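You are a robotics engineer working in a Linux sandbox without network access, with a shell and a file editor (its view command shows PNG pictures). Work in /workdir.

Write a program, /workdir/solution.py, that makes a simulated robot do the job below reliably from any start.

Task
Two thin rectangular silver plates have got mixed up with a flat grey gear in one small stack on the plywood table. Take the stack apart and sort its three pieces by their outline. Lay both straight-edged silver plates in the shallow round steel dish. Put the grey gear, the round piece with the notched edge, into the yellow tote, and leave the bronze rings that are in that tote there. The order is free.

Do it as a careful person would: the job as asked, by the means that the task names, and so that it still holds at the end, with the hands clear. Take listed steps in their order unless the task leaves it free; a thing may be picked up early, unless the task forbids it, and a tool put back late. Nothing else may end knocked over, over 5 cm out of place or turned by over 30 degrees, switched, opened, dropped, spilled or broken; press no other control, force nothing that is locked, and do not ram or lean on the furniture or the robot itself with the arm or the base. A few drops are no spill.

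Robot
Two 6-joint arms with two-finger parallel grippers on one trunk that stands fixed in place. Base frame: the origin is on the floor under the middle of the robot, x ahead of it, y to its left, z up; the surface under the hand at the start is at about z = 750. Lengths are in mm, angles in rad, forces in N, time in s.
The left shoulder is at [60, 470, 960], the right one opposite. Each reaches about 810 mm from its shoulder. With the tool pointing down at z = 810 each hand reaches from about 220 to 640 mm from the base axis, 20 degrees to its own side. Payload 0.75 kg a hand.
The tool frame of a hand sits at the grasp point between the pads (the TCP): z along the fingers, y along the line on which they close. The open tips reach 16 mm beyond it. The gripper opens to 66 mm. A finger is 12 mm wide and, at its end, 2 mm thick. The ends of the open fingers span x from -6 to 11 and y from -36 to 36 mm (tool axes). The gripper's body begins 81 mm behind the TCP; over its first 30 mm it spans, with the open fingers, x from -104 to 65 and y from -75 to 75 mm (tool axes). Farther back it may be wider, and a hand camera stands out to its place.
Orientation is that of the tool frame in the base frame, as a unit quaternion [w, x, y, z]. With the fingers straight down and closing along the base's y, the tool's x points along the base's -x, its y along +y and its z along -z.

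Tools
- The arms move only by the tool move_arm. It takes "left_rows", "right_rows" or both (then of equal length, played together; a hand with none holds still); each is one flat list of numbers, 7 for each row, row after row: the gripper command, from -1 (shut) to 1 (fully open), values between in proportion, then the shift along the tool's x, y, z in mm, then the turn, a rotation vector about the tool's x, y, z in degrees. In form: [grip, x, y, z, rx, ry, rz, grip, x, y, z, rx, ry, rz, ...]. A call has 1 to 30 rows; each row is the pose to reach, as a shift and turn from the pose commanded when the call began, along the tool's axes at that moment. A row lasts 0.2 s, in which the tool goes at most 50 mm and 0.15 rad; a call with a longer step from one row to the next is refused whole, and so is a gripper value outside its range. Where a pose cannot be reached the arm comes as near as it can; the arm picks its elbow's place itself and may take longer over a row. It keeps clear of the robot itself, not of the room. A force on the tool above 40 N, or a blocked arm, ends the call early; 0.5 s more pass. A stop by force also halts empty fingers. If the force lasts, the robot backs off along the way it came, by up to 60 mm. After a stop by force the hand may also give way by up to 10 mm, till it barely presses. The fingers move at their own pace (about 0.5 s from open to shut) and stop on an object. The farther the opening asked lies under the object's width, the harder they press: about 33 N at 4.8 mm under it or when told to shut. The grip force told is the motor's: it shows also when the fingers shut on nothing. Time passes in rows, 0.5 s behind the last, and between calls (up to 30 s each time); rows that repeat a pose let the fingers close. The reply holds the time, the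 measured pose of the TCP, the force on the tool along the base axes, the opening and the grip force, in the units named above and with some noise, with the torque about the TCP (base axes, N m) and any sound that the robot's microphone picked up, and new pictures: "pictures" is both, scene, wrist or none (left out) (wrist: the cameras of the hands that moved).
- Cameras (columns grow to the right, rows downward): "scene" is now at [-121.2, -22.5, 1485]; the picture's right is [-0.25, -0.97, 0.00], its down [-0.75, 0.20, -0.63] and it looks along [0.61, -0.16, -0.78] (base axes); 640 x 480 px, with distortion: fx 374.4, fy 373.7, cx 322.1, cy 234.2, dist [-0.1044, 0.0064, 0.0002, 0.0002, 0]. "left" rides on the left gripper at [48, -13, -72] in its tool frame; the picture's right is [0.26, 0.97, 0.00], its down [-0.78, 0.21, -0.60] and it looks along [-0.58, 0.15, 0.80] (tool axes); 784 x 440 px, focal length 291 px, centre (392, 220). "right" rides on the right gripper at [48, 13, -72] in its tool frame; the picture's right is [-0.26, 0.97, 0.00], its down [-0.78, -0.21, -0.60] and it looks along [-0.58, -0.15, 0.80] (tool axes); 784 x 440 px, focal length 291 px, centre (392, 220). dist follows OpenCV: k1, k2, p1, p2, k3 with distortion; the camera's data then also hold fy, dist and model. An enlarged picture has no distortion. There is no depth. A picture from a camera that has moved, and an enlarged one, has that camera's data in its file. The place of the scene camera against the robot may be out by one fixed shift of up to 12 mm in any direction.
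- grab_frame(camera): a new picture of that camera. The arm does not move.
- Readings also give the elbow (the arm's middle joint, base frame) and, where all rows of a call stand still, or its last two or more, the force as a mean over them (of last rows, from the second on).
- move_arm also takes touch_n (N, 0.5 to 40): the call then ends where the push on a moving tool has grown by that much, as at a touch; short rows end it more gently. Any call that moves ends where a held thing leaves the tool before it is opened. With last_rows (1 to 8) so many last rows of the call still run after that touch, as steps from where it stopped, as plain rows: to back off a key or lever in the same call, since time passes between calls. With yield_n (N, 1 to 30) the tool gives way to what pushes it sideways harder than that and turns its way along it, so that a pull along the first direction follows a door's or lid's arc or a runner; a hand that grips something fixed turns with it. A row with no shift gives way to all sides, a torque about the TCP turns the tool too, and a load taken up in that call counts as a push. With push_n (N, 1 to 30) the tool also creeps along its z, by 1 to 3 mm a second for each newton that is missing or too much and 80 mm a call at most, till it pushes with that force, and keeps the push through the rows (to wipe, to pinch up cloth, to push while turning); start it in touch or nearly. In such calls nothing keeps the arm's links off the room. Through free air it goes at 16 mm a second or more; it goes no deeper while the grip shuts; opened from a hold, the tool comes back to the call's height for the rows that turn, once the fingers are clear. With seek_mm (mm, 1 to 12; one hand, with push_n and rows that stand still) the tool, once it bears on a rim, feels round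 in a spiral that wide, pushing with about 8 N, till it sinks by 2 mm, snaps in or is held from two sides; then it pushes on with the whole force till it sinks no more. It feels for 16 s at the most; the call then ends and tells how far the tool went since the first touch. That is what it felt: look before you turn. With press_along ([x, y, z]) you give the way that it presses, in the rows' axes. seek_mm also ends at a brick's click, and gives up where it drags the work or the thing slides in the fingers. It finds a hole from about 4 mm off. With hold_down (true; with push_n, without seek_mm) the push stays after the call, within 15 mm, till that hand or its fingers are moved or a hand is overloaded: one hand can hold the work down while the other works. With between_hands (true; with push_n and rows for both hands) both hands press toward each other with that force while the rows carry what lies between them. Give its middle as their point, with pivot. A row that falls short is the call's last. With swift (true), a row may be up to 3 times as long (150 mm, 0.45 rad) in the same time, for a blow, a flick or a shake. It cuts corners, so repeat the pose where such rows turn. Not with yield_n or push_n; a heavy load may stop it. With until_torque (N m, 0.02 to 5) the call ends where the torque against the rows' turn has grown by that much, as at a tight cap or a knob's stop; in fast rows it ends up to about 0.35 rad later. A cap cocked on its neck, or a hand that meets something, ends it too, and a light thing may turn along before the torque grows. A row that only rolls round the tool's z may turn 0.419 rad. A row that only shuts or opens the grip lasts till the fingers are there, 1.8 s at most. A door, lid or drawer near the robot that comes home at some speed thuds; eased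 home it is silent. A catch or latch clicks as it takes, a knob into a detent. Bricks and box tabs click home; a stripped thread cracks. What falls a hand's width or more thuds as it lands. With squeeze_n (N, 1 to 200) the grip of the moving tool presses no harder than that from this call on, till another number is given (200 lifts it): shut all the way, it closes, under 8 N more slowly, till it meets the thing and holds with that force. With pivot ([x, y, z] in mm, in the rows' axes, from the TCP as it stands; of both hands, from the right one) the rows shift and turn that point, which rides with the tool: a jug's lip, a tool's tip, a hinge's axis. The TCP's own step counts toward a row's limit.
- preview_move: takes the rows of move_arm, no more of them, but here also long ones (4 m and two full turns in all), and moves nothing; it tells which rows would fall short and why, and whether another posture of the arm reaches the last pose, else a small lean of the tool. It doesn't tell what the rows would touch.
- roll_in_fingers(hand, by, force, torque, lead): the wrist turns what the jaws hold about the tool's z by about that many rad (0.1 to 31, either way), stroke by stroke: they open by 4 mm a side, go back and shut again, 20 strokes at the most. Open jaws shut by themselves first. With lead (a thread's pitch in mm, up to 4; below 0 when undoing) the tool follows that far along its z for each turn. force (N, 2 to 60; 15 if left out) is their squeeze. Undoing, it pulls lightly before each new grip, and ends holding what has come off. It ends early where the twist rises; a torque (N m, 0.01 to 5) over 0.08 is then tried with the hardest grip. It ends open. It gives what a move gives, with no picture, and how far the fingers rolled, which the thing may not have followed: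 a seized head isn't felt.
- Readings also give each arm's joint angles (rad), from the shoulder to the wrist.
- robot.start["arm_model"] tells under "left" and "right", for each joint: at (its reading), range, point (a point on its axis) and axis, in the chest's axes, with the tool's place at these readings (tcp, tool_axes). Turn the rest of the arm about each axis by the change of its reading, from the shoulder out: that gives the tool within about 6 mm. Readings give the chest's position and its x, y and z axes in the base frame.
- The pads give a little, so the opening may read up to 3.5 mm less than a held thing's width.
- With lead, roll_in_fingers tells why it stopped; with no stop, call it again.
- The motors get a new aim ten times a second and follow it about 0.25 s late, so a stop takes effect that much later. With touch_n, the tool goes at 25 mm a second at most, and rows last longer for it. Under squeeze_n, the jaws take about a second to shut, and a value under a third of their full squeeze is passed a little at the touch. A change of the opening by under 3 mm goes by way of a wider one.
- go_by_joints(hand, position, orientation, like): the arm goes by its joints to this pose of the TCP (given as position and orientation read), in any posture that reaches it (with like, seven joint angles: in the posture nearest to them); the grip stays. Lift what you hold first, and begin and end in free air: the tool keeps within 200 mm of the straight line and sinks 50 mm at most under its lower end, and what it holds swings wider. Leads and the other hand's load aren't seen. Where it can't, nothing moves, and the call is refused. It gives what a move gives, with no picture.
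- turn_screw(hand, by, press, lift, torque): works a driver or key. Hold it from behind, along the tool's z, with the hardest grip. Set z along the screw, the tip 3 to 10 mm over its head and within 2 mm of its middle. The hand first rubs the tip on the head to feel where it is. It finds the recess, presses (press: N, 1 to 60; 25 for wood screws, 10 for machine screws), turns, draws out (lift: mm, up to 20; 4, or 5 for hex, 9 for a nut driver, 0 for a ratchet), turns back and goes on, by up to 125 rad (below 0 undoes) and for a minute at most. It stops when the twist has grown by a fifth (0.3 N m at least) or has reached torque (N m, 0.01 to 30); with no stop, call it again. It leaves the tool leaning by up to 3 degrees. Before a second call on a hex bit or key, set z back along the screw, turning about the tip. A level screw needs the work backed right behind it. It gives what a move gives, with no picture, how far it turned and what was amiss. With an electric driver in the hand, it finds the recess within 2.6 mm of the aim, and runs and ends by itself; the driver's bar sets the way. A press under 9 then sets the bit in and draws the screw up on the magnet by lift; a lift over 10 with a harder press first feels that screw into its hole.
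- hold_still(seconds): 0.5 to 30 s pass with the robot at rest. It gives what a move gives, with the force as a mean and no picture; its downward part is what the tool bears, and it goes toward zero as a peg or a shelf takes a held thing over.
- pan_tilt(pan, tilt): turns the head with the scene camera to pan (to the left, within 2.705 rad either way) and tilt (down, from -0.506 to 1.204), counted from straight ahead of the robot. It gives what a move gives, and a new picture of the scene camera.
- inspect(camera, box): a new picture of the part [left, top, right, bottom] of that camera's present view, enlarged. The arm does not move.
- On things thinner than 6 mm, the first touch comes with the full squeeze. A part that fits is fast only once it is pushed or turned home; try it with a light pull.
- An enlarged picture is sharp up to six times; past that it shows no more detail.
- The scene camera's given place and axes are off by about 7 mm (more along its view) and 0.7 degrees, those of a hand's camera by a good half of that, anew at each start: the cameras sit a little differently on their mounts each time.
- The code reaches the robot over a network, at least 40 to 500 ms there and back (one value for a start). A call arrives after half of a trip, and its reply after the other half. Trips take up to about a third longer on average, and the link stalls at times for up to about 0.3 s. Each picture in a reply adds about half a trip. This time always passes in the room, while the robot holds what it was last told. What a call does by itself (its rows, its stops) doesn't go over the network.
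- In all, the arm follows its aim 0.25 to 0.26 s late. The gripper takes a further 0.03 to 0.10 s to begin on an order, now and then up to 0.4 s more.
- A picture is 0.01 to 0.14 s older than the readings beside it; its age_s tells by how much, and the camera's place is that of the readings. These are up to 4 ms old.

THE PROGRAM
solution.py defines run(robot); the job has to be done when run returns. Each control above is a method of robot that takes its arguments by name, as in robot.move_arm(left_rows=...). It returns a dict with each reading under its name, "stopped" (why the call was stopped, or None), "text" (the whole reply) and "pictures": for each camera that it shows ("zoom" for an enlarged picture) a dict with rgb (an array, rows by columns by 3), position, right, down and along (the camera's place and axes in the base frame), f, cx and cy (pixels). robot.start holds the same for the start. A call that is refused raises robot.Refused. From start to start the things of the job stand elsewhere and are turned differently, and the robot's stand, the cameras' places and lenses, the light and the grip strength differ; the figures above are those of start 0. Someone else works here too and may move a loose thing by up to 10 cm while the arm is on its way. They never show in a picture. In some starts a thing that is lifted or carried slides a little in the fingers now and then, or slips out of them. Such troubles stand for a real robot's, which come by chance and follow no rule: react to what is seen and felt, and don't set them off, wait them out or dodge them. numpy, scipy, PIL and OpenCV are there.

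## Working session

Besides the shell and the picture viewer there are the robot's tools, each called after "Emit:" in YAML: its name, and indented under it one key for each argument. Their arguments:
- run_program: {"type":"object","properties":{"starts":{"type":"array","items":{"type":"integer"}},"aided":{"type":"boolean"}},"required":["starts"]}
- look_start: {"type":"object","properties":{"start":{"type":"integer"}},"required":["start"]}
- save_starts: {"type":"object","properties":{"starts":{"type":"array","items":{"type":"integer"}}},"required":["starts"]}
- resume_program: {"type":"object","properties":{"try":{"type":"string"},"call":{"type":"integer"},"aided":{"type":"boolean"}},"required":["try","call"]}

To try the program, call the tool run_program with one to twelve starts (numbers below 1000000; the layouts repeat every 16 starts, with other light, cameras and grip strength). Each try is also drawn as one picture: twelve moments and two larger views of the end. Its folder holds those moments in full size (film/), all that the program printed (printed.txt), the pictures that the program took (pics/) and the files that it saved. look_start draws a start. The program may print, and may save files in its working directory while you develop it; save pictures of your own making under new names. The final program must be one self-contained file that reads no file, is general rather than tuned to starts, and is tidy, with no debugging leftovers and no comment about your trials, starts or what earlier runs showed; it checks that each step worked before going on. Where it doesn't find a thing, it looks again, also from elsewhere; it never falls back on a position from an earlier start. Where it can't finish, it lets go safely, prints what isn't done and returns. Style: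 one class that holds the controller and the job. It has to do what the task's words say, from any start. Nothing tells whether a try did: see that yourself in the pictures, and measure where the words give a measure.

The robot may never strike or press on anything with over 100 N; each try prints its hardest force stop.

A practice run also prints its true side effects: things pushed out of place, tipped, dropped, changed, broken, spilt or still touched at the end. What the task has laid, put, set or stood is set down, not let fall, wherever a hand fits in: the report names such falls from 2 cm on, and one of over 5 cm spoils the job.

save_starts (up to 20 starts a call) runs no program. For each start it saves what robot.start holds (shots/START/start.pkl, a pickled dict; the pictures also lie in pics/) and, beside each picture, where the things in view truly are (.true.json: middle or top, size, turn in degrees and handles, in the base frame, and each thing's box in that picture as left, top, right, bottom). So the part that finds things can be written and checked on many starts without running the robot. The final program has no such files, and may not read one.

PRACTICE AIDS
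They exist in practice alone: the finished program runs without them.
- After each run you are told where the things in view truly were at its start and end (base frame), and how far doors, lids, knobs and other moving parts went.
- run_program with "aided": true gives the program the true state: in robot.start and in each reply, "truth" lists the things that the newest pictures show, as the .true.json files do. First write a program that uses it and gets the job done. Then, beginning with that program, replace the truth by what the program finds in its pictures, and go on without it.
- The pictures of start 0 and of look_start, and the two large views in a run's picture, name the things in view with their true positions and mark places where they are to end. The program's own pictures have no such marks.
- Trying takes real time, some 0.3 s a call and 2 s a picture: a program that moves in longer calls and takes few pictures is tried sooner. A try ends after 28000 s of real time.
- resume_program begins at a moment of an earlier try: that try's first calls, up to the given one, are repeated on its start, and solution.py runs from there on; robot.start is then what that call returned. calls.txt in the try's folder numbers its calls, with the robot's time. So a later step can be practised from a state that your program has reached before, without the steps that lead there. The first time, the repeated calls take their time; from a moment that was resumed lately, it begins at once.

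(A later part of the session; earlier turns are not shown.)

```bash
cd /workdir; cat src/c_vis.py
```

```text
# ---- pictures

def view_of(picture):
    return dict(rgb=picture["rgb"], f=picture["f"], centre=np.array([picture["cx"], picture["cy"]]),
                eye=np.array(picture["position"]), axes=np.array([picture[k] for k in ("right", "down", "along")]))


def project(view, points):
    c = (np.asarray(points, float) - view["eye"]) @ view["axes"].T
    return c[..., :2] / np.maximum(c[..., 2:], 1e-3) * view["f"] + view["centre"]


def at_height(view, points, z):
    """Where the camera's rays through the points reach the height z."""
    rays = points - view["eye"]
    return view["eye"] + rays * (z - view["eye"][2]) / rays[..., 2:]


def pixels_per_mm(view, point):
    return view["f"] / max((point - view["eye"]) @ view["axes"][2], 10)


def sample(image, pixels):
    return ndi.map_coordinates(image, [pixels[..., 1], pixels[..., 0]], order=1, cval=np.nan)


def seen(view, name, points, blur=0.0):
    """One of the view's maps at these points, blurred by so many mm; NaN where they are hidden."""
    sigma = blur * pixels_per_mm(view, points.reshape(-1, 3).mean(0))
    image = cv2.GaussianBlur(view[name], (0, 0), sigma) if sigma > 0.5 else view[name]
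    return sample(np.where(view["hidden"], np.nan, image), project(view, points))


def add_colours(view, wood):
    """Adds maps that compare each pixel with the plywood, so that light and colour cast do not matter."""
    rgb = cv2.GaussianBlur(view["rgb"].astype(np.float32), (0, 0), 0.8)
    warm = (rgb[..., 0] + rgb[..., 1]) / 2
    ratio = (rgb[..., 2] + 1) / (warm + 1)
    low, high = (0.45, 0.84) if wood is None else (wood - 0.07, wood + 0.07)
    woody = (ratio > low) & (ratio < high) & (warm > 45) & (rgb[..., 0] > 0.92 * rgb[..., 1])
    if woody.mean() > 0.1:
        wood = float(np.median(ratio[woody]))
    level = np.median(warm[woody]) if woody.mean() > 0.05 else max(np.percentile(warm, 70), 45)
    usual = wood or 0.65
    view.update(wood=wood, blue=ratio / usual, light=warm / level, grey=(rgb[..., 2] - usual * warm) / level,
                pale=np.maximum(rgb[..., 2] - 0.55 * usual * warm, 0) / level)
    dark = (view["light"] < 0.33) & (view["blue"] > 0.75)
    parts, _ = ndi.label(ndi.binary_opening(dark, iterations=4))
    border = np.concatenate([parts[5], parts[-6], parts[:, 5], parts[:, -6]])
    view["hidden"] = ndi.binary_dilation(np.isin(parts, border[border > 0]), iterations=4)
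    return view


def hide(view, points):
    """The view without what lies behind the hull of these points."""
    mask = view["hidden"].astype(np.uint8)
    hull = cv2.convexHull(np.rint(project(view, points)).astype(np.int32))
    return {**view, "hidden": cv2.fillConvexPoly(mask, hull, 1) > 0}


def peaks(score, least, spacing, most):
    """Indices of the highest local maxima of a map."""
    found = np.argwhere((score == ndi.maximum_filter(score, int(spacing))) & (score > least))
    return sorted(map(tuple, found), key=lambda at: -score[at])[:most]


def band(inner, outer, step, sector=None):
    """A kernel that takes the mean over an annulus, or over its part toward a direction."""
    offsets = level_grid([0, 0, 0], outer, step)
    radius = apart(offsets, 0)
    kernel = (radius >= inner) & (radius <= outer)
    if sector is not None:
        kernel &= offsets @ sector > 0.9 * radius
    return kernel / kernel.sum()


def hole_scores(plan, hole, inner, outer, step, spare=0):
    """For each point, how much darker it is than a ring round it; so many eighths of that may be dark too."""
    known = np.isfinite(plan)
    plan = np.where(known, plan, 0).astype(np.float32)
    sectors = np.sort([cv2.filter2D(plan, -1, band(inner, outer, step, way)) for way in circle(8)], 0)
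    ring = sectors[:spare + 1].mean(0)
    middle = cv2.filter2D(np.where(known, plan, 3).astype(np.float32), -1, band(0, hole, step))
    return np.clip((ring - middle) / (np.abs(ring) + 0.1), 0, 1)


def off_line(a, b, points):
    d = unit(b - a)
    return (points - a) @ [d[1], -d[0]]


def falling_edges(image, a, b, outward, reach, keep):
    """Straight edges near the line a-b at which the image falls: (strength, points), best first."""
    t = np.linspace(0.06, 0.94, 30)
    along = unit(b - a)
    normal = np.array([along[1], -along[0]])
    normal *= np.sign(normal @ outward)
    s = np.arange(-reach - 3, reach + 3.1, 0.5)
    grid = (a + t[:, None] * (b - a))[:, None] + s[:, None] * normal
    profile = np.mean([sample(image, grid + w * along) for w in (-1, 0, 1)], 0)
    fall = np.zeros_like(profile)
    fall[:, 2:-2] = np.nan_to_num(profile[:, :-4] - profile[:, 4:])
    skew = np.ceil(min(reach, 0.12 * np.linalg.norm(b - a)))
    shear = np.rint(2 * np.arange(-skew, skew + 1)[:, None] * (t - 0.5)).astype(int)
    index = np.clip(np.arange(len(s)) + shear[:, :, None], 0, len(s) - 1)
    rows = np.arange(len(t))
    score = (np.sign(fall) * np.sqrt(np.abs(fall)))[rows[:, None], index].mean(1)
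    best = score.max(0)
    edges = []
    for peak, in peaks(best, max(0.35 * best.max(), 1e-3), 9, keep + 1):
        window = np.clip(index[score[:, peak].argmax(), :, peak, None] + np.arange(-3, 4), 1, len(s) - 2)
        at = window[rows, fall[rows[:, None], window].argmax(1)]
        y0, y1, y2 = (fall[rows, at + k] for k in (-1, 0, 1))
        good = (y0 > 0) & (y2 > 0) & (y1 >= y0) & (y1 >= y2) & (y1 > 0.3 * np.percentile(y1, 80))
        if good.sum() >= 5:
            fine = 0.25 * (y0 - y2) / np.minimum(y0 - 2 * y1 + y2, -1e-9)
            edges.append((best[peak], (grid[rows, at] + fine[:, None] * normal)[good]))
    return edges[:keep]


def fit_mount(view, opening):
    """How far a hand camera (view, in the tool frame) sits off its given place; None if unclear."""
    edges, normals = [], []
    for side in (-1, 1):
        near, far = np.array([6.2, side * opening / 2, 16]), np.array([-3.5, side * opening / 2, 16])
        outer = near + [0, side * 1.6, 0]
        for a, b in ((outer, outer + [1.8, side * 2.9, -8]), (near, far), (far, far + [-1.5, 0, -8])):
            edges.append(np.array([a, b]))
            a, b, inside = project(view, [a, b, near - [3.2, 0, 8]])
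            normals.append(unit(b - a)[::-1] * [1, -1] * -np.sign(off_line(a, b, inside)))
    bright = cv2.GaussianBlur(view["rgb"].max(2).astype(np.float32), (0, 0), 0.8) + 10
    t = np.linspace(0.1, 0.9, 6)[:, None]
    step = np.repeat(normals, len(t), 0) * view["f"] / 130
    shifts = np.array(list(itertools.product(np.arange(-11, 11.1, 0.8), repeat=3)))
    pixels = project(view, np.concatenate([a + t * (b - a) for a, b in edges]) - shifts[:, None])
    soft = cv2.GaussianBlur(np.log(bright), (0, 0), view["f"] / 290)
    contrast = np.nan_to_num(sample(soft, pixels + step) - sample(soft, pixels - step))
    shift = shifts[np.minimum(contrast, 0.8).mean(1).argmax()]

    def misfit(x, found):
        return np.concatenate([off_line(*project(view, edge - x), f[0][1]) for edge, f in zip(edges, found)])

    for reach in (view["f"] / 90, 3):
        found = [falling_edges(-bright, *project(view, edge - shift), n, reach, 1) for edge, n in zip(edges, normals)]
        if not all(found):
            return None
        fit = least_squares(misfit, shift, args=(found,), loss="soft_l1", f_scale=0.5)
        shift = fit.x
    return shift if np.median(np.abs(fit.fun)) < 1.5 else None


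# ---- finding the pieces

def search_plates(view, middle, half):
    """Places near middle that have a plate's four straight edges, best first."""
    step = 0.8
    grid = level_grid(middle, half + 42, step)
    slopes = np.nan_to_num(np.gradient(seen(view, "grey", grid, 0.3), step)).astype(np.float32)
    size = grid.shape[:2]
    centre = ((size[0] - 1) / 2,) * 2
    best, best_yaw = np.zeros(size, np.float32), np.zeros(size)
    for yaw in np.arange(0, np.pi, np.pi / 60):
        warp = cv2.getRotationMatrix2D(centre, -np.degrees(yaw), 1)
        sides = []
        for axis in (0, 1):
            way = spin(yaw)[:2, axis].astype(np.float32)
            rise = cv2.warpAffine(np.tanh(np.tensordot(way, slopes, 1) / 0.02), warp, size)
            rise = ndi.uniform_filter1d(rise, int(0.9 * PLATE_FACE[1 - axis] / step), 1 - axis)
            for sign in (1, -1):
                strongest = ndi.maximum_filter1d(-sign * rise, 7 - 2 * axis, axis)
                sides.append(np.roll(strongest, -sign * round(PLATE_FACE[axis] / 2 / step), axis))
        score = (np.mean(sides, 0) + np.min(sides, 0)) / 2
        score = cv2.warpAffine(score, warp, size, flags=cv2.INTER_LINEAR | cv2.WARP_INVERSE_MAP)
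        best_yaw[score > best] = yaw
        best = np.maximum(best, score)
    best = ndi.gaussian_filter(best, 1) * (apart(grid, middle) <= half)
    return [thing("plate", grid[at], best_yaw[at], score=float(best[at])) for at in peaks(best, 0.3, 12 / step, 4)]


def fit_plate(view, guess, reach):
    """A plate's upper face in space, from its edges; the score is the share of them that fits."""
    image = np.where(view["hidden"], np.nan, view["grey"])
    x = np.r_[guess.top, guess.yaw, np.cross(UP, guess.up)[:2]]
    scale = pixels_per_mm(view, guess.top)
    steps = np.diag([0.1, 0.1, 0.1, 1e-3, 1e-3, 1e-3])

    def corners(x):
        return project(view, x[:3] + (CORNERS * PLATE_FACE) @ (turn([x[4], x[5], 0]) @ spin(x[3])).T)

    def misfit(x, edges):
        c = corners(x)
        return np.concatenate([off_line(c[i], c[(i + 1) % 4], e) / scale for i, e in enumerate(edges)] + [x[4:] * 0.6])

    def ends(points):
        mid = points.mean(0)
        d = np.linalg.svd(points - mid)[2][0]
        return mid + np.outer([-1, 1], d) * np.std((points - mid) @ d)

    for pixels, keep in ((reach * scale, 3), (max(0.7 * scale, 2), 1)):
        c = corners(x)
        sides = [(a, b, a + b - 2 * c.mean(0), pixels, keep) for a, b in zip(c, np.roll(c, -1, 0))]
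        found = [falling_edges(image, *side) or falling_edges(-image, *side) for side in sides]
        if not all(found):
            return None
        choices = []
        for edges in itertools.product(*[[(s / f[0][0], p, ends(p)) for s, p in f] for f in found]):
            y, short = x.copy(), [e[2] for e in edges]
            for _ in range(3):
                r = misfit(y, short)
                jacobian = np.array([misfit(y + d, short) - r for d in steps]).T
                y -= np.linalg.lstsq(jacobian, r, rcond=None)[0] @ steps
            cost = np.linalg.norm(misfit(y, short)) - 0.25 * sum(e[0] for e in edges)
            choices.append((cost, y, [e[1] for e in edges]))
        _, x, edges = min(choices, key=lambda choice: choice[0])
        fit = least_squares(misfit, x, args=(edges,), loss="soft_l1", f_scale=0.1, x_scale=np.diag(steps))
        x = fit.x
    share = np.sum(np.abs(fit.fun[:-2]) < max(0.15, 0.5 / scale)) / 120
    return thing("plate", x[:3], x[3], turn([x[4], x[5], 0]) @ UP, share)


def search_gears(view, middle, half):
    """Places near middle that have a dark bore in a grey disc, best first."""
    grid = level_grid(middle, half + 18, 1.0)
    score = hole_scores(seen(view, "pale", grid, 0.4), 3.5, 8, 15, 1.0, 3) * (apart(grid, middle) <= half)
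    return [thing("gear", grid[at]) for at in peaks(score, 0.08, 15, 4)]


def fit_gear(view, guess):
    """The gear's upper face in space; the score is the share of its outline that is notched."""
    x = np.r_[guess.top, np.cross(UP, guess.up)[:2]]
    leeway = np.r_[np.full(3, 0.25 * np.linalg.norm(view["eye"] - guess.top)), 0.7, 0.7]
    bounds, ways = (x - leeway, x + leeway), circle(152)

    def first_edges(x, ways, start, end):
        """Where rays that begin on the gear's face first leave it."""
        run = np.arange(start, end, np.copysign(0.1, end - start))
        rays = x[:3] + (ways[:, None] * run[:, None]) @ turn([x[3], x[4], 0]).T
        profile = np.log(seen(view, "pale", rays, 0.15) + 0.03)
        change = np.abs(np.gradient(ndi.uniform_filter1d(profile, 3, mode="nearest"), 0.1, axis=1))
        change = np.nan_to_num(change) * np.isfinite(np.cumsum(profile, 1))
        edge = (change == ndi.maximum_filter1d(change, 7)) & (change > np.maximum(0.1, 0.4 * change.max(1)[:, None]))
        return np.where(edge.any(1)[:, None], rays[np.arange(len(ways)), edge.argmax(1)], np.nan)

    def radii(x, points):
        axes = turn([x[3], x[4], 0])
        eye = {"eye": (view["eye"] - x[:3]) @ axes}
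        return apart(at_height(eye, (points - x[:3]) @ axes, 0), 0)

    def misfit(x, rim, bore, rough):
        r = radii(x, rim)
        nearest = GEAR_RADII.mean() if rough else GEAR_RADII[(r > GEAR_RADII.mean()).astype(int)]
        return np.r_[np.nan_to_num(np.r_[r - nearest, radii(x, bore) - GEAR_BORE], posinf=0), x[3:] * 2]

    for start, end, tolerance in ((10, 32, 2.0), (16.5, 26.5, 1.0), (16.5, 26.5, 0.3)):
        rim, bore = first_edges(x, ways, start, end), first_edges(x, circle(30), 10, 0)
        x = least_squares(misfit, x, args=(rim, bore, tolerance > 1), bounds=bounds, loss="cauchy", f_scale=tolerance,
                          x_scale=[1, 1, 1, 0.02, 0.02], max_nfev=40).x
    r = np.nan_to_num(radii(x, rim))
    outline = 1.0 * (np.abs(r - GEAR_RADII[1]) < 0.8) - 1.0 * (np.abs(r - GEAR_RADII[0]) < 0.8)
    notched = min(2 * np.abs(np.fft.rfft(outline))[12:30].max() / len(ways), 1)
    return thing("gear", x[:3], 0.0, turn([x[3], x[4], 0]) @ UP, notched)


def fit_piece(view, guess):
    """The piece that the picture shows at a guess, or None if nothing there fits well."""
    fit = fit_plate(view, guess, 5) if guess.kind == "plate" else fit_gear(view, guess)
    leeway = 0.09 * (view["eye"][2] - guess.top[2]) + 20
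    if fit and fit.score > FAIR[fit.kind] and fit.up[2] > 0.6 and abs(fit.top[2] - guess.top[2]) < leeway:
        return fit
    return None


def find_pieces(view, middles, half, expected=()):
    """The plates and the gear that the picture shows near any of the middles, the most fully seen first."""
    guesses = list(expected)
    for middle in middles:
        guesses += search_gears(view, middle, half) + search_plates(view, middle, half)
    pieces = []
    for fit in sorted(filter(None, (fit_piece(view, guess) for guess in guesses)), key=lambda fit: -fit.score):
        if not any(p.kind == fit.kind and apart(at_height(view, fit.top, p.top[2]), p.top) < 16 for p in pieces):
            pieces.append(fit)
    return pieces


def margin(piece):
    """How much better a piece fits its picture than a reflection or a label would."""
    return piece.score - SURE[piece.kind]


def sure(pieces):
    return [piece for piece in pieces if margin(piece) > 0]


# ---- finding the containers

def silhouette(view, container, points):
    """How far the camera's rays through the points pass outside the container's colour."""
    depths = (0, 16, 32, 48) if container.kind == "tote" else (0,)
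    return np.min([outside(container, at_height(view, points, container.top[2] - d)) + 0.08 * d for d in depths], 0)


def fit_container(view, guess, half):
    """The dish or tote within half of the guess; the score is the share of it that was seen. None if absent."""
    step = 2.5
    grid = level_grid(guess.top, half + 150, step)
    blue = np.nan_to_num(seen(view, "blue", grid, 0.8), nan=-1)
    if guess.kind == "tote":
        vote = np.clip((0.76 - blue) / 0.12, -1, 1) * (blue >= 0)
        vote[ndi.binary_fill_holes(vote > 0) & (vote < 0)] = 0
        yaws, full = np.radians(np.arange(-90, 90, 6)), 30000
    else:
        vote = np.clip((blue - 1.13) / 0.1, -1, 1) * (blue >= 0)
        beside_wood = ndi.distance_transform_edt(~ndi.binary_opening(vote < -0.5)) * step < 15
        vote *= (vote < 0) | beside_wood
        yaws, full = [0.0], 6000
    vote *= step ** 2 / full
    offsets, away = level_grid([0, 0, 0], 130, step), apart(grid, guess.top)
    scores = np.array([
        cv2.filter2D(vote, -1, 1.0 * (outside(thing(guess.kind, [0, 0, 0], guess.yaw + yaw), offsets) < 0),
                     borderType=cv2.BORDER_CONSTANT) - 0.02 * abs(yaw) - 0.02 * away / half - (away > half)
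        for yaw in yaws])
    k, *at = np.unravel_index(scores.argmax(), scores.shape)
    start = np.r_[grid[tuple(at)], guess.yaw + yaws[k]]
    near = (vote != 0) & (apart(grid, start[:3]) < 170)
    points, votes = grid[near], vote[near]

    def covered(x):
        return votes @ (0.5 - 0.5 * np.tanh(silhouette(view, thing(guess.kind, x[:3], x[3]), points) / 1.5))

    def cost(x):
        return 0.002 * ((x[2] - guess.top[2]) / 4) ** 2 + 0.02 * (x[3] - start[3]) ** 2 - covered(x)

    simplex = np.vstack([start, start + np.diag([6, 6, 3, 0.06])])
    x = minimize(cost, start, method="Nelder-Mead", options=dict(initial_simplex=simplex, xatol=0.1, fatol=1e-4)).x
    return thing(guess.kind, x[:3], x[3], score=covered(x)) if covered(x) > 0.15 else None


def find_rings(view, tote):
    grid = level_grid([*tote.top[:2], floor_of(tote) + SHAPES["ring"][3]], 125, 1.0)
    score = hole_scores(seen(view, "light", grid, 0.5), 5, 8.5, 12, 1.0)
    bronze = ndi.uniform_filter(1.0 * (seen(view, "blue", grid) < 1.1), 21) > 0.6
    score = ndi.gaussian_filter(score, 1) * bronze * (outside(tote, grid) < -15)
    return [thing("ring", grid[at], score=float(score[at])) for at in peaks(score, 0.33, 31, 12)]


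def table_area(view, grid):
    """Which points of a level grid lie on the plywood top, and which of these are bare."""
    bare = np.abs(seen(view, "blue", grid, 1.0) - 0.97) < 0.17
    parts, _ = ndi.label(ndi.binary_opening(bare, iterations=2))
    sizes = np.bincount(parts.ravel(), minlength=2)[1:]
    area = np.zeros(bare.shape, np.uint8)
    if sizes.max() > 0:
        cells = np.argwhere(np.isin(parts, 1 + np.flatnonzero(sizes > 0.15 * sizes.max())))
        cv2.fillConvexPoly(area, cv2.convexHull(cells[:, ::-1].astype(np.int32)), 1)
    return ndi.binary_erosion(area, iterations=2), bare
```

```bash
cd /workdir; sed -n 1,360p src/d_job.py
```

```text
# ---- the controller and the job

class Sorter:
    """Looks at the table, carries the uppermost stray piece to its container, and looks again."""

    def __init__(self, robot):
        self.robot = robot
        self.state = dict(robot.start)
        self.arms = [self.describe(hand) for hand in HANDS]
        self.head = None
        self.wood = {}
        self.things = []
        self.bare_spots = np.zeros((0, 3))
        self.origin = np.zeros(3)
        self.held = None
        self.laid = {kind: [] for kind in COUNTS}
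        self.fallen = {}
        self.failures = []

    def describe(self, hand):
        """An arm's geometry, and first guesses of what is learnt about it on the way."""
        model, picture = self.state["arm_model"][hand], self.state["pictures"][hand]
        chest = np.array(self.state["chest position"])
        arm = SimpleNamespace(
            name=hand, at=np.array(model["at"])[JOINTS], point=np.array(model["point"])[JOINTS] + chest,
            axis=unit(np.array(model["axis"])[JOINTS]), tcp=np.array(model["tcp"]) + chest,
            tool=turn(turn_of(np.array(model["tool_axes"]).T)), command=None, grip=1.0, parked=False,
            lag=np.array([[-3.5, 4, 0, -4, -8, -4], [2.5, 45, 22, 4, 8, 4]]) / 1000,
            droop=np.eye(3), offset=np.zeros(3), mount_shift=np.zeros(3), calibrated=False)
        position, axes = self.read_pose(arm)
        arm.shoulder = arm.point[1]
        arm.eye = (picture["position"] - position) @ axes
        arm.sight = np.array([picture[k] for k in ("right", "down", "along")]) @ axes
        return arm

    # ---- readings

    def read_pose(self, arm):
        w, x, y, z = self.state[arm.name + "_orientation"]
        return np.array(self.state[arm.name + "_position"], float), Rotation.from_quat([x, y, z, w]).as_matrix()

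    def joints(self):
        angles = np.array(self.state[self.arm.name + "_joint angles"])[JOINTS]
        return inverse(self.arm, *self.read_pose(self.arm), angles)

    def opening(self):
        return self.state[self.arm.name + "_opening"]

    def tilt(self, tip):
        """The turn from the hand's read to its true orientation; it swings round with the arm."""
        swing = spin(heading(self.arm, tip))
        return swing @ self.arm.droop @ swing.T

    def pose(self):
        """The point between the fingertips, and the hand's true axes."""
        position, axes = self.read_pose(self.arm)
        tip = position + axes @ TIP
        return tip, self.tilt(tip) @ axes

    def load(self):
        """The held piece where it is now."""
        tip, axes = self.pose()
        own = axes @ pitched(self.held.pitch).T
        return thing(self.held.kind, tip + axes @ self.held.offset, np.arctan2(-own[0, 1], own[1, 1]), own[:, 2])

    # ---- motion

    def note(self, reply):
        """Takes in a reply, and raises if the call was cut short or the held piece is gone."""
        self.state.update(reply)
        trouble = reply["stopped"]
        if self.held and self.opening() < WIDTHS[self.held.kind][0] - 8:
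            trouble = f"the {self.held.kind} slipped out of the fingers"
            self.fallen[self.held.kind], self.held = self.load().top - self.origin, None
        if trouble:
            self.arm.command = None
            if not self.held:
                self.aim_jaws(self.opening() + 6)
            raise RuntimeError(trouble)

    def play(self, steps):
        """Plays rows, each a shift and a turn in tool axes."""
        rows = [float(v) for shift, swing in steps for v in (self.arm.grip, *shift, *np.degrees(swing))]
        self.note(self.robot.move_arm(**{self.arm.name + "_rows": rows}, pictures="none"))

    def send(self, poses):
        """Commands the TCP through these poses."""
        steps, (p0, a0) = [], self.arm.command
        for p, a in poses:
            w = turn_of(a0.T @ a)
            n = int(max(np.linalg.norm(p - p0) / 45, np.linalg.norm(w) / 0.14)) + 1
            steps += [(p0 + (p - p0) * i / n, a0 @ turn(w * i / n)) for i in range(1, n + 1)]
            p0, a0 = p, a
        for first in range(0, len(steps), 30):
            batch, (p0, a0) = steps[first:first + 30], self.arm.command
            self.play([((p - p0) @ a0, turn_of(a0.T @ a)) for p, a in batch])
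            self.arm.command = batch[-1]

    def regain(self):
        """At the start and after a stop: lifts the hand clear and gives it a pose that it is known to aim at."""
        tip, axes = self.pose()
        if tip[2] < HOVER:
            way = (within_reach(self.arm, np.r_[tip[:2], HOVER], axes) - tip) @ axes
            self.play([(way * share, np.zeros(3)) for share in np.linspace(0.1, 1, 10)])
        position, axes = self.read_pose(self.arm)
        position, quaternion = position + 10 * UP, np.roll(Rotation.from_matrix(axes).as_quat(), 1)
        self.note(self.robot.go_by_joints(hand=self.arm.name, position=position.tolist(),
                                          orientation=quaternion.tolist(),
                                          like=self.state[self.arm.name + "_joint angles"]))
        self.arm.command = position, axes

    def move(self, tip, axes, speed=25.0, learn=True):
        """Takes the fingertips along a straight line, leading each joint by its friction."""
        arm = self.arm
        if arm.command is None:
            self.regain()
        arm.parked = False
        axes = self.tilt(tip).T @ axes
        p0, a0 = self.read_pose(arm)
        tip0 = p0 + a0 @ TIP
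        twist = yaw_of(arm, tip, axes) - yaw_of(arm, tip0, a0)
        swing = turn_of(axes @ (spin(twist) @ a0).T)
        q0 = q = self.joints()
        aim = inverse(arm, *arm.command, q)
        way, poses = np.zeros(6), []
        n = int(max(np.linalg.norm(tip - tip0) / speed, (abs(twist) + np.linalg.norm(swing)) / 0.08)) + 3
        for u in (1 - np.cos(np.pi * np.arange(1, n + 1) / n)) / 2:
            a = turn(swing * u) @ spin(twist * u) @ a0
            goal = inverse(arm, tip0 + u * (tip - tip0) - a @ TIP, a, q)
            moving = np.abs(goal - q) > 0.001
            way, q = np.where(moving, np.sign(goal - q), way), np.where(moving, goal, q)
            wanted = np.where(way == 0, aim, goal - np.where(way > 0, *arm.lag))
            sudden = not poses and np.abs(wanted - aim - (goal - q0)).max() > 0.012
            poses += [forward(arm, aim + (wanted - aim) * k)[:2] for k in ((0.5, 0.8, 1) if sudden else (1,))]
            aim = wanted
        self.send(poses + poses[-1:])
        if learn:
            q = self.joints()
            news = np.clip(q - aim - np.where(way > 0, *arm.lag), -0.012, 0.012) * (way * (q - q0) > 0.003)
            arm.lag += news * np.where(way > 0, [[0.7], [0.3]], [[0.3], [0.7]])

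    def rise(self, z, speed=10.0):
        if self.arm.command is None:
            self.regain()
        tip, axes = self.pose()
        if tip[2] < z - 3:
            self.move(within_reach(self.arm, np.r_[tip[:2], z], axes), axes, speed)

    def feel_down(self, lowest):
        """Lowers the fingertips in small steps; tells whether something bore them above the lowest height."""
        z = self.pose()[0][2]
        while z > lowest:
            position, axes = self.arm.command
            self.send([(position - UP * step, axes) for step in (1.2, 2.4)])
            before, z = z, self.pose()[0][2]
            if before - z < 0.6:
                return True
        return False

    def aim_jaws(self, opening):
        self.arm.grip = float(np.clip(2 * opening / OPEN - 1, -1, 1))

    def jaws(self, opening, rows=3):
        self.aim_jaws(opening)
        self.send([self.arm.command] * rows)

    def take_up(self, arm):
        """Makes this the working arm: parks the other and shifts what is known to where this one finds it."""
        if arm is not self.arm:
            self.park()
        self.arm = arm
        self.shift_things(arm.offset - self.origin)

    def park(self):
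        """Takes the empty hand out of the scene camera's view."""
        if not self.arm.parked:
            self.rise(HOVER + 10)
            self.aim_jaws(OPEN)
            self.move(self.arm.shoulder * [1, 0.9, 1] + [190, 0, 75], DOWN, 35)
            self.arm.parked = True

    # ---- cameras

    def picture(self, camera, box=None):
        if box is None:
            picture = self.robot.grab_frame(camera=camera)["pictures"][camera]
        else:
            picture = self.robot.inspect(camera=camera, box=[int(v) for v in box])["pictures"]["zoom"]
        view = view_of(picture)
        if camera in HANDS:
            axes = turn(turn_of(view["axes"].T @ self.arm.sight))
            tip = view["eye"] + axes @ (TIP - self.arm.eye)
            view.update(self.hand_camera(tip, self.tilt(tip) @ axes))
        self.wood[camera] = add_colours(view, self.wood.get(camera))["wood"]
        return view

    def hand_camera(self, tip, axes):
        return dict(eye=tip + axes @ (self.arm.eye + self.arm.mount_shift - TIP), axes=self.arm.sight @ axes.T)

    def close_up(self, camera, middle, half):
        """A picture enlarged to a square round a point."""
        view = self.head
        if camera in HANDS:
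            view = {**view_of(self.robot.start["pictures"][camera]), **self.hand_camera(*self.pose())}
        pixels = project(view, middle + CORNERS * 2 * half)
        size = np.array(view["rgb"].shape[1::-1])
        low = np.clip(pixels.min(0), 0, size - 80)
        return self.picture(camera, [*low, *np.clip(pixels.max(0), low + 80, size)])

    def calibrate(self):
        """Finds the hand camera's true place from where it sees the open fingertips."""
        view = self.picture(self.arm.name, [225, 80, 560, 268])
        shift = fit_mount({**view, "eye": self.arm.eye, "axes": self.arm.sight}, self.opening())
        if shift is not None:
            self.arm.mount_shift, self.arm.calibrated = shift, True

    def level(self, pieces):
        """Corrects the hand's tilt, and the pieces just measured with it, by one of them that lies flat."""
        flat = [piece for piece in pieces if piece.up[2] > np.cos(0.13)]
        if flat:
            tip, _ = self.pose()
            best = max(flat, key=lambda piece: piece.score + (piece.kind == "plate"))
            fix, swing = turn(np.cross(best.up, UP)), spin(heading(self.arm, tip))
            self.arm.droop = swing.T @ fix @ swing @ self.arm.droop
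            for piece in pieces:
                piece.top, piece.up = tip + fix @ (piece.top - tip), fix @ piece.up
                piece.up = UP if piece.up[2] > np.cos(0.07) else piece.up

    # ---- what lies where

    def known(self, *kinds):
        return [item for item in self.things if item.kind in kinds]

    def within(self, container):
        return [item for item in self.known("ring", *COUNTS) if holds(container, item)]

    def home(self, kind):
        return self.known(HOMES[kind])[0]

    def at_home(self, kind):
        return [piece for piece in sure(self.known(kind)) if holds(self.home(kind), piece)]

    def missing(self, kind):
        """How many pieces have not been seen in their container; after a fall only those laid there count."""
        there = max(len(self.at_home(kind)), len(sure(self.laid[kind])))
        return max(COUNTS[kind] - (min(there, len(self.laid[kind])) if kind in self.fallen else there), 0)

    def strays(self):
        """Pieces outside their container, and such as fell into it and are yet to be laid down properly."""
        pieces = []
        for kind, laid in self.laid.items():
            inside = self.at_home(kind)
            if len(inside) < COUNTS[kind] or self.missing(kind):
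                pieces += [piece for piece in self.known(kind) if not holds(self.home(kind), piece)]
            if self.missing(kind) and kind in self.fallen and len(inside) > len(laid):
                places = np.reshape([piece.top for piece in laid], (-1, 3)) + self.home(kind).top
                pieces.append(max(inside, key=lambda piece: apart(places, piece.top).sum()))
        return pieces

    def failures_at(self, piece):
        """The hand's poses at which picking up a piece at this place has failed."""
        return [(tip + self.origin, axes) for place, tip, axes in self.failures
                if apart(place + self.origin, piece.top) < 35]

    def candidates(self):
        return [piece for piece in self.strays() if len(self.failures_at(piece)) < TRIES]

    def ground(self, point):
        """The height of the table, or of a container's floor, at a point."""
        return max([TABLE] + [floor_of(item) for item in self.known(*HOLLOWS) if outside(item, point) < 0])

    def shift_things(self, shift):
        self.origin = self.origin + shift
        for item in self.things:
            item.top = item.top + shift

    def forget(self, items):
        self.things = [item for item in self.things if not any(item is gone for gone in items)]

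    def remember(self, items):
        """Newly seen things replace what was known of their kind, or not recognised, at their places."""
        self.forget([old for old in self.things for new in items
                     if apart(old.top, new.top) < {new.kind: 24, "other": 36}.get(old.kind, 0)])
        self.things += items

    def scene_pieces(self, view, middle, half):
        """Pieces near middle; the scene camera is too far off to tell their height or tilt."""
        return [thing(piece.kind, at_height(view, piece.top, middle[2]), piece.yaw, score=piece.score)
                for piece in find_pieces(view, [middle], half)]

    def hand_pieces(self, middle, half, expected=()):
        """Pieces near middle as the hand camera measures them; one that has fallen may rest on a rim."""
        rims = [np.r_[middle[:2], container.top[2] + 8] for container in self.known(*HOLLOWS)
                if self.fallen and abs(outside(container, middle)) < half + 20]
        view = self.close_up(self.arm.name, middle, half + 45)
        return find_pieces(view, [middle, *rims], half + 10 * len(rims), expected)

    def overview(self):
        """A picture of the table and the two containers in it; the head turns till both are found."""
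        for pan in (0.0, 0.3, -0.3):
            reply = self.robot.pan_tilt(pan=pan, tilt=0.9)
            self.note(reply)
            self.head = view_of(reply["pictures"]["scene"])
            view = self.close_up("scene", np.array([540.0, 0.0, TABLE]), 340)
            guesses = [thing(kind, [450, 0, TABLE + SHAPES[kind][3]]) for kind in HOLLOWS]
            found = [fit_container(view, guess, 400) for guess in guesses]
            if all(found):
                for container, guess in zip(found, guesses):
                    container.top = at_height(view, container.top, guess.top[2])
                return view, found
        raise RuntimeError("the dish and the tote are not both in view")

    def survey(self):
        """Parks the arms and maps the table afresh with the scene camera."""
        for arm in self.arms:
            self.take_up(arm)
            self.park()
        view, containers = self.overview()
        self.things, self.origin = [thing("deck", [-10, 0, TABLE + SHAPES["deck"][3]]), *containers], np.zeros(3)
        grid = level_grid([450, 0, TABLE + 8], 450, 3)
        area, bare = table_area(view, grid)
        for container in containers:
            middle = np.r_[container.top[:2], floor_of(container) + 8]
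            close = self.close_up("scene", middle, SPANS[container.kind] + 35)
            self.remember(sure(self.scene_pieces(close, middle, SPANS[container.kind])))
            self.remember(find_rings(close, container) if container.kind == "tote" else [])
            area &= np.min([outside(container, at_height(view, grid, z)) for z in (TABLE, container.top[2])], 0) > 6
        free = ndi.distance_transform_edt(area & bare) * 3 > 50
        self.bare_spots = grid[::3, ::3][free[::3, ::3]] - 8 * UP
        blobs, count = ndi.label(ndi.binary_opening(area & ~bare, iterations=2))
        for points in (grid[blobs == k + 1] for k in range(count)):
            middle = (points.min(0) + points.max(0)) / 2 + 6 * UP
            half = np.clip(apart(points, middle).max(), 25, 90)
            pieces = self.scene_pieces(self.close_up("scene", middle, half + 40), middle, half)
            self.remember(pieces)
            if not pieces and len(points) > 90:
                self.things.append(thing("other", np.r_[middle[:2], TABLE + SHAPES["other"][3]]))

    def displace(self, container, about, shift, swing):
        for item in [*self.within(container), container]:
            item.top, item.yaw = about + shift * [1, 1, 0] + spin(swing) @ (item.top - about), item.yaw + swing

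    def track(self, view, container, half):
        """Finds a container again in the hand camera's view; tells how far it was off, or None if it is not seen."""
        before = container.top
        if container.kind == "dish" or self.pose()[0][2] > container.top[2]:
            found = fit_container(view, container, half)
            if found is None:
                return None
            self.displace(container, before, found.top - before, found.yaw - container.yaw)
        if container.kind == "tote":
            self.track_rings(view, container)
        return apart(container.top, before)

    def track_rings(self, view, tote):
        """Refines the tote's place by the rings in it, which show even where its walls are out of view."""
        rings = find_rings(view, tote)
```

```bash
cd /workdir; sed -n 361,700p src/d_job.py
```

```text
        pairs = np.array([(old.top, new.top) for old in self.known("ring") for new in rings
                          if apart(old.top, new.top) < 27])
        if len(pairs) > 1:
            about, goal = pairs.mean(0)
            old, new = ((pairs - [about, goal]) @ [1, 1j, 0]).T
            self.displace(tote, about, goal - about, np.angle(np.vdot(old, new)))
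        self.remember(rings)

    def look_into(self, container):
        """Measures a container and what is in it with the hand camera; returns as track does."""
        view = self.picture(self.arm.name)
        if self.held:
            piece = self.load()
            view = hide(view, piece.top + (hull_of(piece) - piece.top) * 1.1)
        off = self.track(view, container, 130)
        if off is not None:
            middle = np.r_[container.top[:2], floor_of(container) + 8]
            self.remember(sure(find_pieces(view, [middle], SPANS[container.kind])))
        return off

    def lookouts(self, kinds):
        """Places at which to look for lost pieces, each with a turn of the hand; the likeliest come first."""
        falls = [self.fallen[kind] for kind in kinds if kind in self.fallen]
        likely = [(place, 0.0) for place in falls] + [(item.top - self.origin, 0.0) for item in self.known("other")]
        likely += [(item.top - self.origin, yaw) for item in self.known(*HOLLOWS) for yaw in (0.0, 1.4, -1.4)]
        grid = [(np.array([x, y, TABLE]), 0.0) for x in (250, 360, 470, 580) for y in range(-300, 301, 120)]
        ranks = [weight * apart(falls or [self.head["eye"]], place).min() + 60 * abs(yaw)
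                 for group, weight in ((likely, 0.3), (grid, 1.0)) for place, yaw in group]
        return [(likely + grid)[k] for k in np.argsort(ranks)]

    def search(self, kinds):
        """Looks over the table with the hand cameras till a piece of these kinds turns up."""
        for place, yaw in self.lookouts(kinds):
            self.take_up(min(self.arms, key=lambda arm: apart(place, arm.shoulder)))
            arm, middle = self.arm, np.r_[(place + self.origin)[:2], TABLE + 12]
            lean = leaning(arm, middle, min(lean_needed(arm, middle), 0.6))
            axes = lean @ spin(heading(arm, middle) + yaw) @ DOWN
            self.move(within_reach(arm, middle - 135 * axes[:, 2] + 25 * axes[:, 0], axes), axes)
            self.remember([piece for piece in sure(self.hand_pieces(middle, 85)) if piece.kind in kinds])
            if self.candidates() or not any(map(self.missing, kinds)):
                return

    # ---- picking

    def plan_grasp(self, arm, piece):
        """The best way for this arm to grip the piece, with an eye to reaching its container afterwards."""
        if piece.kind == "plate":
            yaws, backs, openings = [0, np.pi], [25, 12, 0, -25], np.array([52, 45])
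        else:
            yaws, backs, openings = np.arange(24) * np.pi / 12, [0], np.array([OPEN, 57, 52])
        yaw, back, size, pitch = combinations(yaws, backs, range(len(openings)), np.radians(np.arange(-30, 36, 5)))
        frames = axes_of(piece) @ turns(np.outer(yaw, UP))
        axes = frames @ pitched(pitch)
        depth = GRIP_DEPTHS[piece.kind] - 5 * np.abs(np.sin(pitch))
        tips = piece.top - back[:, None] * frames[..., 0] - depth[:, None] * frames[..., 2]
        fingers = np.array([gripper_points([opening, WIDTHS[piece.kind][1] - 2]) for opening in openings])
        points = tips[:, None] + fingers[size] @ axes.transpose(0, 2, 1)
        ground, lowest = self.ground(piece.top), hull_of(piece)[:, 2].min()
        ground = lowest if lowest < ground + 6 else ground
        short = np.maximum(ground - 1.5 - points[..., 2].min(1), 0) / piece.up[2]
        tips, points = tips + short[:, None] * piece.up, points + short[:, None, None] * piece.up
        others = [item for item in self.things if item is not piece]
        beyond = np.maximum(lean_needed(arm, self.home(piece.kind).top) - back / HAND_LENGTH - pitch, 0)
        cost = (strain(arm, tips, axes) + crowding(others, points, 15) + (pitch / 0.26) ** 2 + 0.1 * short ** 2
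                + np.minimum(beyond / 0.15, 5) ** 2 + 0.3 * (openings[0] - openings[size]) + 0.1 * (backs[0] - back)
                + screening(self.known(*HOLLOWS), tips + axes @ (arm.eye - 3 * TIP), piece.top))
        for failure in self.failures_at(piece):
            cost += 8 * np.exp(-unlike(tips, axes, *failure) / 1.5)
        if arm is self.arm and not arm.parked:
            cost += np.minimum(unlike(tips, axes, *self.pose()), 2 if self.pose()[0][2] > HOVER - 15 else 6)
        k = cost.argmin()
        return SimpleNamespace(cost=cost[k], tip=tips[k], axes=axes[k], opening=openings[size[k]], pitch=pitch[k],
                               depth=depth[k] - short[k], back=back[k])

    def sight_piece(self, guess, first):
        """The uppermost piece at the guess, as the hand camera measures it; a first look also aligns the map."""
        half = 45 if first else 20

        def error(piece):
            return piece.top - (at_height(self.head, guess.top, piece.top[2]) if first else guess.top)

        def is_neighbour(piece):
            nearer = apart(piece.top, guess.top) - 15
            return any(apart(piece.top, other.top) < nearer for other in self.known(piece.kind))

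        pieces = [piece for piece in self.hand_pieces(guess.top, half, [guess]) if apart(error(piece), 0) < half + 10]
        matches = [piece for piece in pieces if not is_neighbour(piece)]
        if not matches:
            raise RuntimeError(f"the {guess.kind} is not where it was")
        self.level(pieces)
        piece = min(matches, key=lambda piece: apart(error(piece), 0) + 30 * (piece.kind != guess.kind))
        self.forget([guess])
        if first and piece.kind == guess.kind and apart(self.origin + error(piece), 0) < 45:
            self.shift_things(error(piece))
            self.arm.offset = self.origin
        elif piece.kind == guess.kind and apart(error(piece), 0) < 12:
            self.shift_things(error(piece) * [1, 1, 0])
        self.remember(pieces)
        for _ in pieces:
            above = [other for other in pieces if lies_on(other, piece) and margin(other) > min(margin(piece), 0)]
            piece = max(above, key=margin, default=piece)
        return piece

    def approach(self, piece):
        """Brings the open fingers to just over the piece, measuring it anew on the way down."""
        stage = 0
        for look in range(10):
            if look == 0:
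                self.take_up(min(self.arms, key=lambda arm: self.plan_grasp(arm, piece).cost))
                grasp = self.plan_grasp(self.arm, piece)
            along = grasp.axes[:, 2]
            standoff = ((HOVER - grasp.tip[2]) / -along[2], 43, 20)[stage]
            self.aim_jaws(grasp.opening if stage else OPEN)
            self.move(within_reach(self.arm, grasp.tip - standoff * along, grasp.axes), grasp.axes, 8 if look else 30)
            if not self.arm.calibrated and stage == 0:
                self.calibrate()
            piece = self.sight_piece(piece, look == 0)
            if stage == 0:
                self.track_neighbours(piece)
            grasp = self.plan_grasp(self.arm, piece)
            if grasp.cost >= IMPOSSIBLE:
                raise RuntimeError(f"the fingers have no room at the {piece.kind}")
            tip, axes = self.pose()
            aside = np.linalg.norm(np.cross(tip - grasp.tip, grasp.axes[:, 2]))
            askew = np.linalg.norm(turn_of(axes.T @ grasp.axes))
            if aside < 2 + 0.25 * standoff and askew < 0.2:
                stage += 1
            elif aside < 20 and askew < 0.35 and stage == 2:
                stage = 1
            else:
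                stage = 0
                self.rise(HOVER - 5)
            if stage == 3:
                return piece, grasp
        raise RuntimeError(f"the hand does not settle over the {piece.kind}")

    def track_neighbours(self, piece):
        near = [container for container in self.known(*HOLLOWS) if outside(container, piece.top) < 70]
        view = self.picture(self.arm.name) if near else None
        self.forget([piece])
        for container in near:
            self.track(view, container, 40)
        self.remember([piece])

    def pick(self, piece):
        piece, grasp = self.approach(piece)
        self.move(grasp.tip, grasp.axes, 5, learn=False)
        short = self.pose()[0][2] - grasp.tip[2]
        if short > max(grasp.depth - 2, 4):
            raise RuntimeError(f"a finger came down on something at the {piece.kind}")
        if short > 2:
            position, axes = self.arm.command
            self.send([(position + UP * (short - 1.5), axes)] * 2)
        self.jaws(0, 6)
        low, high = WIDTHS[piece.kind]
        if not low < self.opening() < high:
            self.jaws(grasp.opening)
            raise RuntimeError(f"the fingers did not close on the {piece.kind}")
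        tip, axes = self.pose()
        self.held = SimpleNamespace(kind=piece.kind, pitch=grasp.pitch, offset=(piece.top - tip) @ axes * [1, 0, 1])
        self.forget([piece])
        place = piece.top - self.home(piece.kind).top
        self.laid[piece.kind] = [other for other in self.laid[piece.kind] if apart(other.top, place) > 12]

    # ---- placing

    def measure_load(self):
        """Measures how the piece sits in the fingers."""
        guess = self.load()
        view = self.close_up(self.arm.name, guess.top, 55)
        fit = fit_plate(view, guess, 4) if guess.kind == "plate" else fit_gear(view, guess)
        tip, axes = self.pose()
        if fit and fit.score > 0.35:
            offset, normal = (fit.top - tip) @ axes, fit.up @ axes
            if abs(offset[1]) < 3 and abs(normal[1]) < 0.2:
                self.held.offset, self.held.pitch = offset, np.arctan2(-normal[0], -normal[2])

    def plan_placing(self, container):
        """The best pose at which the held piece touches down in the container, or on the table if that is None."""
        arm, held, now = self.arm, self.held, self.load()
        height, body = SHAPES[held.kind][3], body_points(held.kind)
        if container:
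            spots = level_grid([*container.top[:2], floor_of(container)], 78, 3).reshape(-1, 3)
            spots = spots[outside(container, spots) < (-28 if container.kind == "tote" else -44)]
            mates = [item for item in self.within(container) if item.kind == "plate"]
            first_yaw = mates[0].yaw if mates else container.yaw if container.kind == "tote" else now.yaw
        else:
            spots, first_yaw = self.bare_spots + self.origin, 0.0
        index, yaw = combinations(np.arange(len(spots)), first_yaw + np.arange(24) * np.pi / 12)
        tops, frames = spots[index] + UP * height, turns(np.outer(yaw, UP))
        near = [item for item in self.things if outside(item, spots).min() < 150]
        cost = crowding(near, tops[:, None] + body @ frames.transpose(0, 2, 1), 10)
        change = apart(tops, now.top) / 20 + 4 * np.abs(wrap(yaw - now.yaw))
        cost += np.minimum(change, 2 + change / 10)
        if not container:
            cost += np.abs(np.max([apart(tops, other.shoulder) for other in self.arms], 0) - 560) / 10
        elif held.kind == "plate" and not mates:
            cost += 0.5 * np.maximum(22 - np.abs(np.sum((tops - container.top) * frames[..., 1], -1)), 0)
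        promise = cost + (lean_needed(arm, tops) / 0.25) ** 2 + (wrap(yaw - heading(arm, tops)) / 1.6) ** 2
        best, lean, share = combinations(np.argsort(promise)[:500], np.radians([0, 6, 12, 18, 24, 30]), [1, 0.5, 0])
        axes = leaning(arm, tops[best], lean) @ frames[best] @ pitched(held.pitch * share)
        tips = tops[best] - axes @ held.offset
        load = tips[:, None] + (held.offset + body @ pitched(held.pitch)) @ axes.transpose(0, 2, 1)
        fingers = tips[:, None] + gripper_points([self.opening() + 5]) @ axes.transpose(0, 2, 1)
        lift = (spots[0, 2] - np.minimum(load[..., 2].min(1), fingers[..., 2].min(1)))[:, None] * UP
        cost = (cost[best] + strain(arm, tips + lift, axes) + crowding(near, fingers + lift[:, None], 3)
                + (lift[:, 2] / 6) ** 2 + (lean / 0.3) ** 2 + 0.5 * (1 - share))
        k = cost.argmin()
        return SimpleNamespace(cost=cost[k], tip=tips[k] + lift[k], axes=axes[k], floor=spots[0, 2],
                               room=clearance(near, np.vstack([load[k], fingers[k]]) + lift[k]))

    def carry_to(self, plan, back=0.0):
        """Carries the piece to over a planned pose, or to so far short of it, just above what stands in the way."""
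        tip, axes = self.pose()
        goal = plan.tip + back * unit(plan.axes[:, 0] * [1, 1, 0])
        path = np.linspace(tip, goal, 20)
        ridge = max([TABLE + 25] + [item.top[2] for item in self.things
                                    if item.kind != "deck" and outside(item, path).min() < 75])
        hang = max(plan.tip[2] - plan.floor, tip[2] - hull_of(self.load())[:, 2].min())
        z = ridge + hang + 16 + 0.5 * back
        self.rise(z, 6)
        self.move(within_reach(self.arm, np.r_[goal[:2], z], plan.axes), plan.axes, 18)

    def reach_container(self, container):
        """Brings the piece over its place in the container; returns the plan for it, or None if there is none."""
        unseen = 0
        for _ in range(7):
            plan = self.plan_placing(container)
            if plan.cost >= IMPOSSIBLE or unseen > 2:
                break
            self.carry_to(plan, 50.0 * unseen)
            self.measure_load()
            off = self.look_into(container)
            unseen = unseen + 1 if off is None else 0
            plan = self.plan_placing(container)
            tip, axes = self.pose()
            if not unseen and apart(tip, plan.tip) < 8 and np.linalg.norm(turn_of(axes.T @ plan.axes)) < 0.15:
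                return plan
        return None

    def set_down(self, plan):
        for height in (3,) if plan.room > 1 else (9, 3):
            self.move(plan.tip + UP * height, plan.axes, 5, learn=False)
            if self.pose()[0][2] > plan.tip[2] + height + 2:
                break
        if not self.feel_down(plan.tip[2] - 15):
            raise RuntimeError(f"nothing bears the {self.held.kind}")
        piece, self.held = self.load(), None
        self.jaws(self.opening() + 8)
        tip, axes = self.pose()
        self.move(tip - 12 * axes[:, 2], axes, 4, learn=False)
        self.rise(HOVER + 10)
        self.jaws(OPEN)
        return piece

    def put_on_table(self):
        """Sets the held piece down on a bare spot where either hand can take it again."""
        plan = self.plan_placing(None)
        self.carry_to(plan)
        self.set_down(plan)

    def deliver(self):
        container = self.home(self.held.kind)
        self.rise(self.pose()[0][2] + 30, 5)
        self.measure_load()
        plan = self.reach_container(container)
        if plan is None:
            return self.put_on_table()
        self.move(plan.tip + 22 * UP, plan.axes, 6)
        off = self.look_into(container)
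        plan = self.plan_placing(container)
        if off is None or off > 25 or plan.cost >= IMPOSSIBLE:
            raise RuntimeError(f"the {container.kind} is not where it was")
        piece = self.set_down(plan)
        shown = any(fit.kind == piece.kind and apart(fit.top, piece.top) < 20
                    for fit in self.hand_pieces(piece.top, 20, [thing(piece.kind, piece.top, piece.yaw)]))
        self.laid[piece.kind].append(thing(piece.kind, piece.top - container.top, score=float(shown)))

    # ---- the job

    def next_piece(self):
        """A piece that fell into its container, else the stray one that lies most freely; None if there is none."""
        self.survey()
        lost = [kind for kind in COUNTS if self.missing(kind)]
        if lost and not self.candidates():
            self.search(lost)
        return max(self.candidates(), default=None, key=lambda piece: (
            holds(self.home(piece.kind), piece), margin(piece) - 0.1 * len(self.failures_at(piece))))

    def sort_one(self):
        """Takes one piece a step nearer to its place; tells whether there was any to take."""
        if not self.held:
            piece = self.next_piece()
            if piece is None:
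                return False
            place = piece.top - self.origin
            try:
                self.pick(piece)
            finally:
                if not self.held:
                    tip, axes = self.pose()
                    self.failures.append((place, tip - self.origin, axes))
        self.deliver()
        return True

    def let_go(self):
        """Sets down what is still held and takes the hand away; tells whether that worked."""
        if self.held:
            self.put_on_table()
        self.park()
        return True

    def attempt(self, step):
        """Runs a step and returns its result, or None if it ran into trouble."""
        try:
            return step()
        except (RuntimeError, ValueError, self.robot.Refused) as trouble:
            print(f"Trying again: {trouble}")
            return None

    def sort(self):
        for _ in range(ROUNDS):
            if self.attempt(self.sort_one) is False:
                break
        clear = any(self.attempt(self.let_go) for _ in range(TRIES))
        undone = [] if clear else ["the hand is not clear"]
        for kind in COUNTS:
            count = max(self.missing(kind), sum(piece.kind == kind for piece in self.strays()))
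            if count:
                undone.append(f"{count} {kind} not seen laid in the {HOMES[kind]}")
        print("Not done: " + "; ".join(undone) if undone else "Done: all three pieces are sorted.")


def run(robot):
    Sorter(robot).sort()
```

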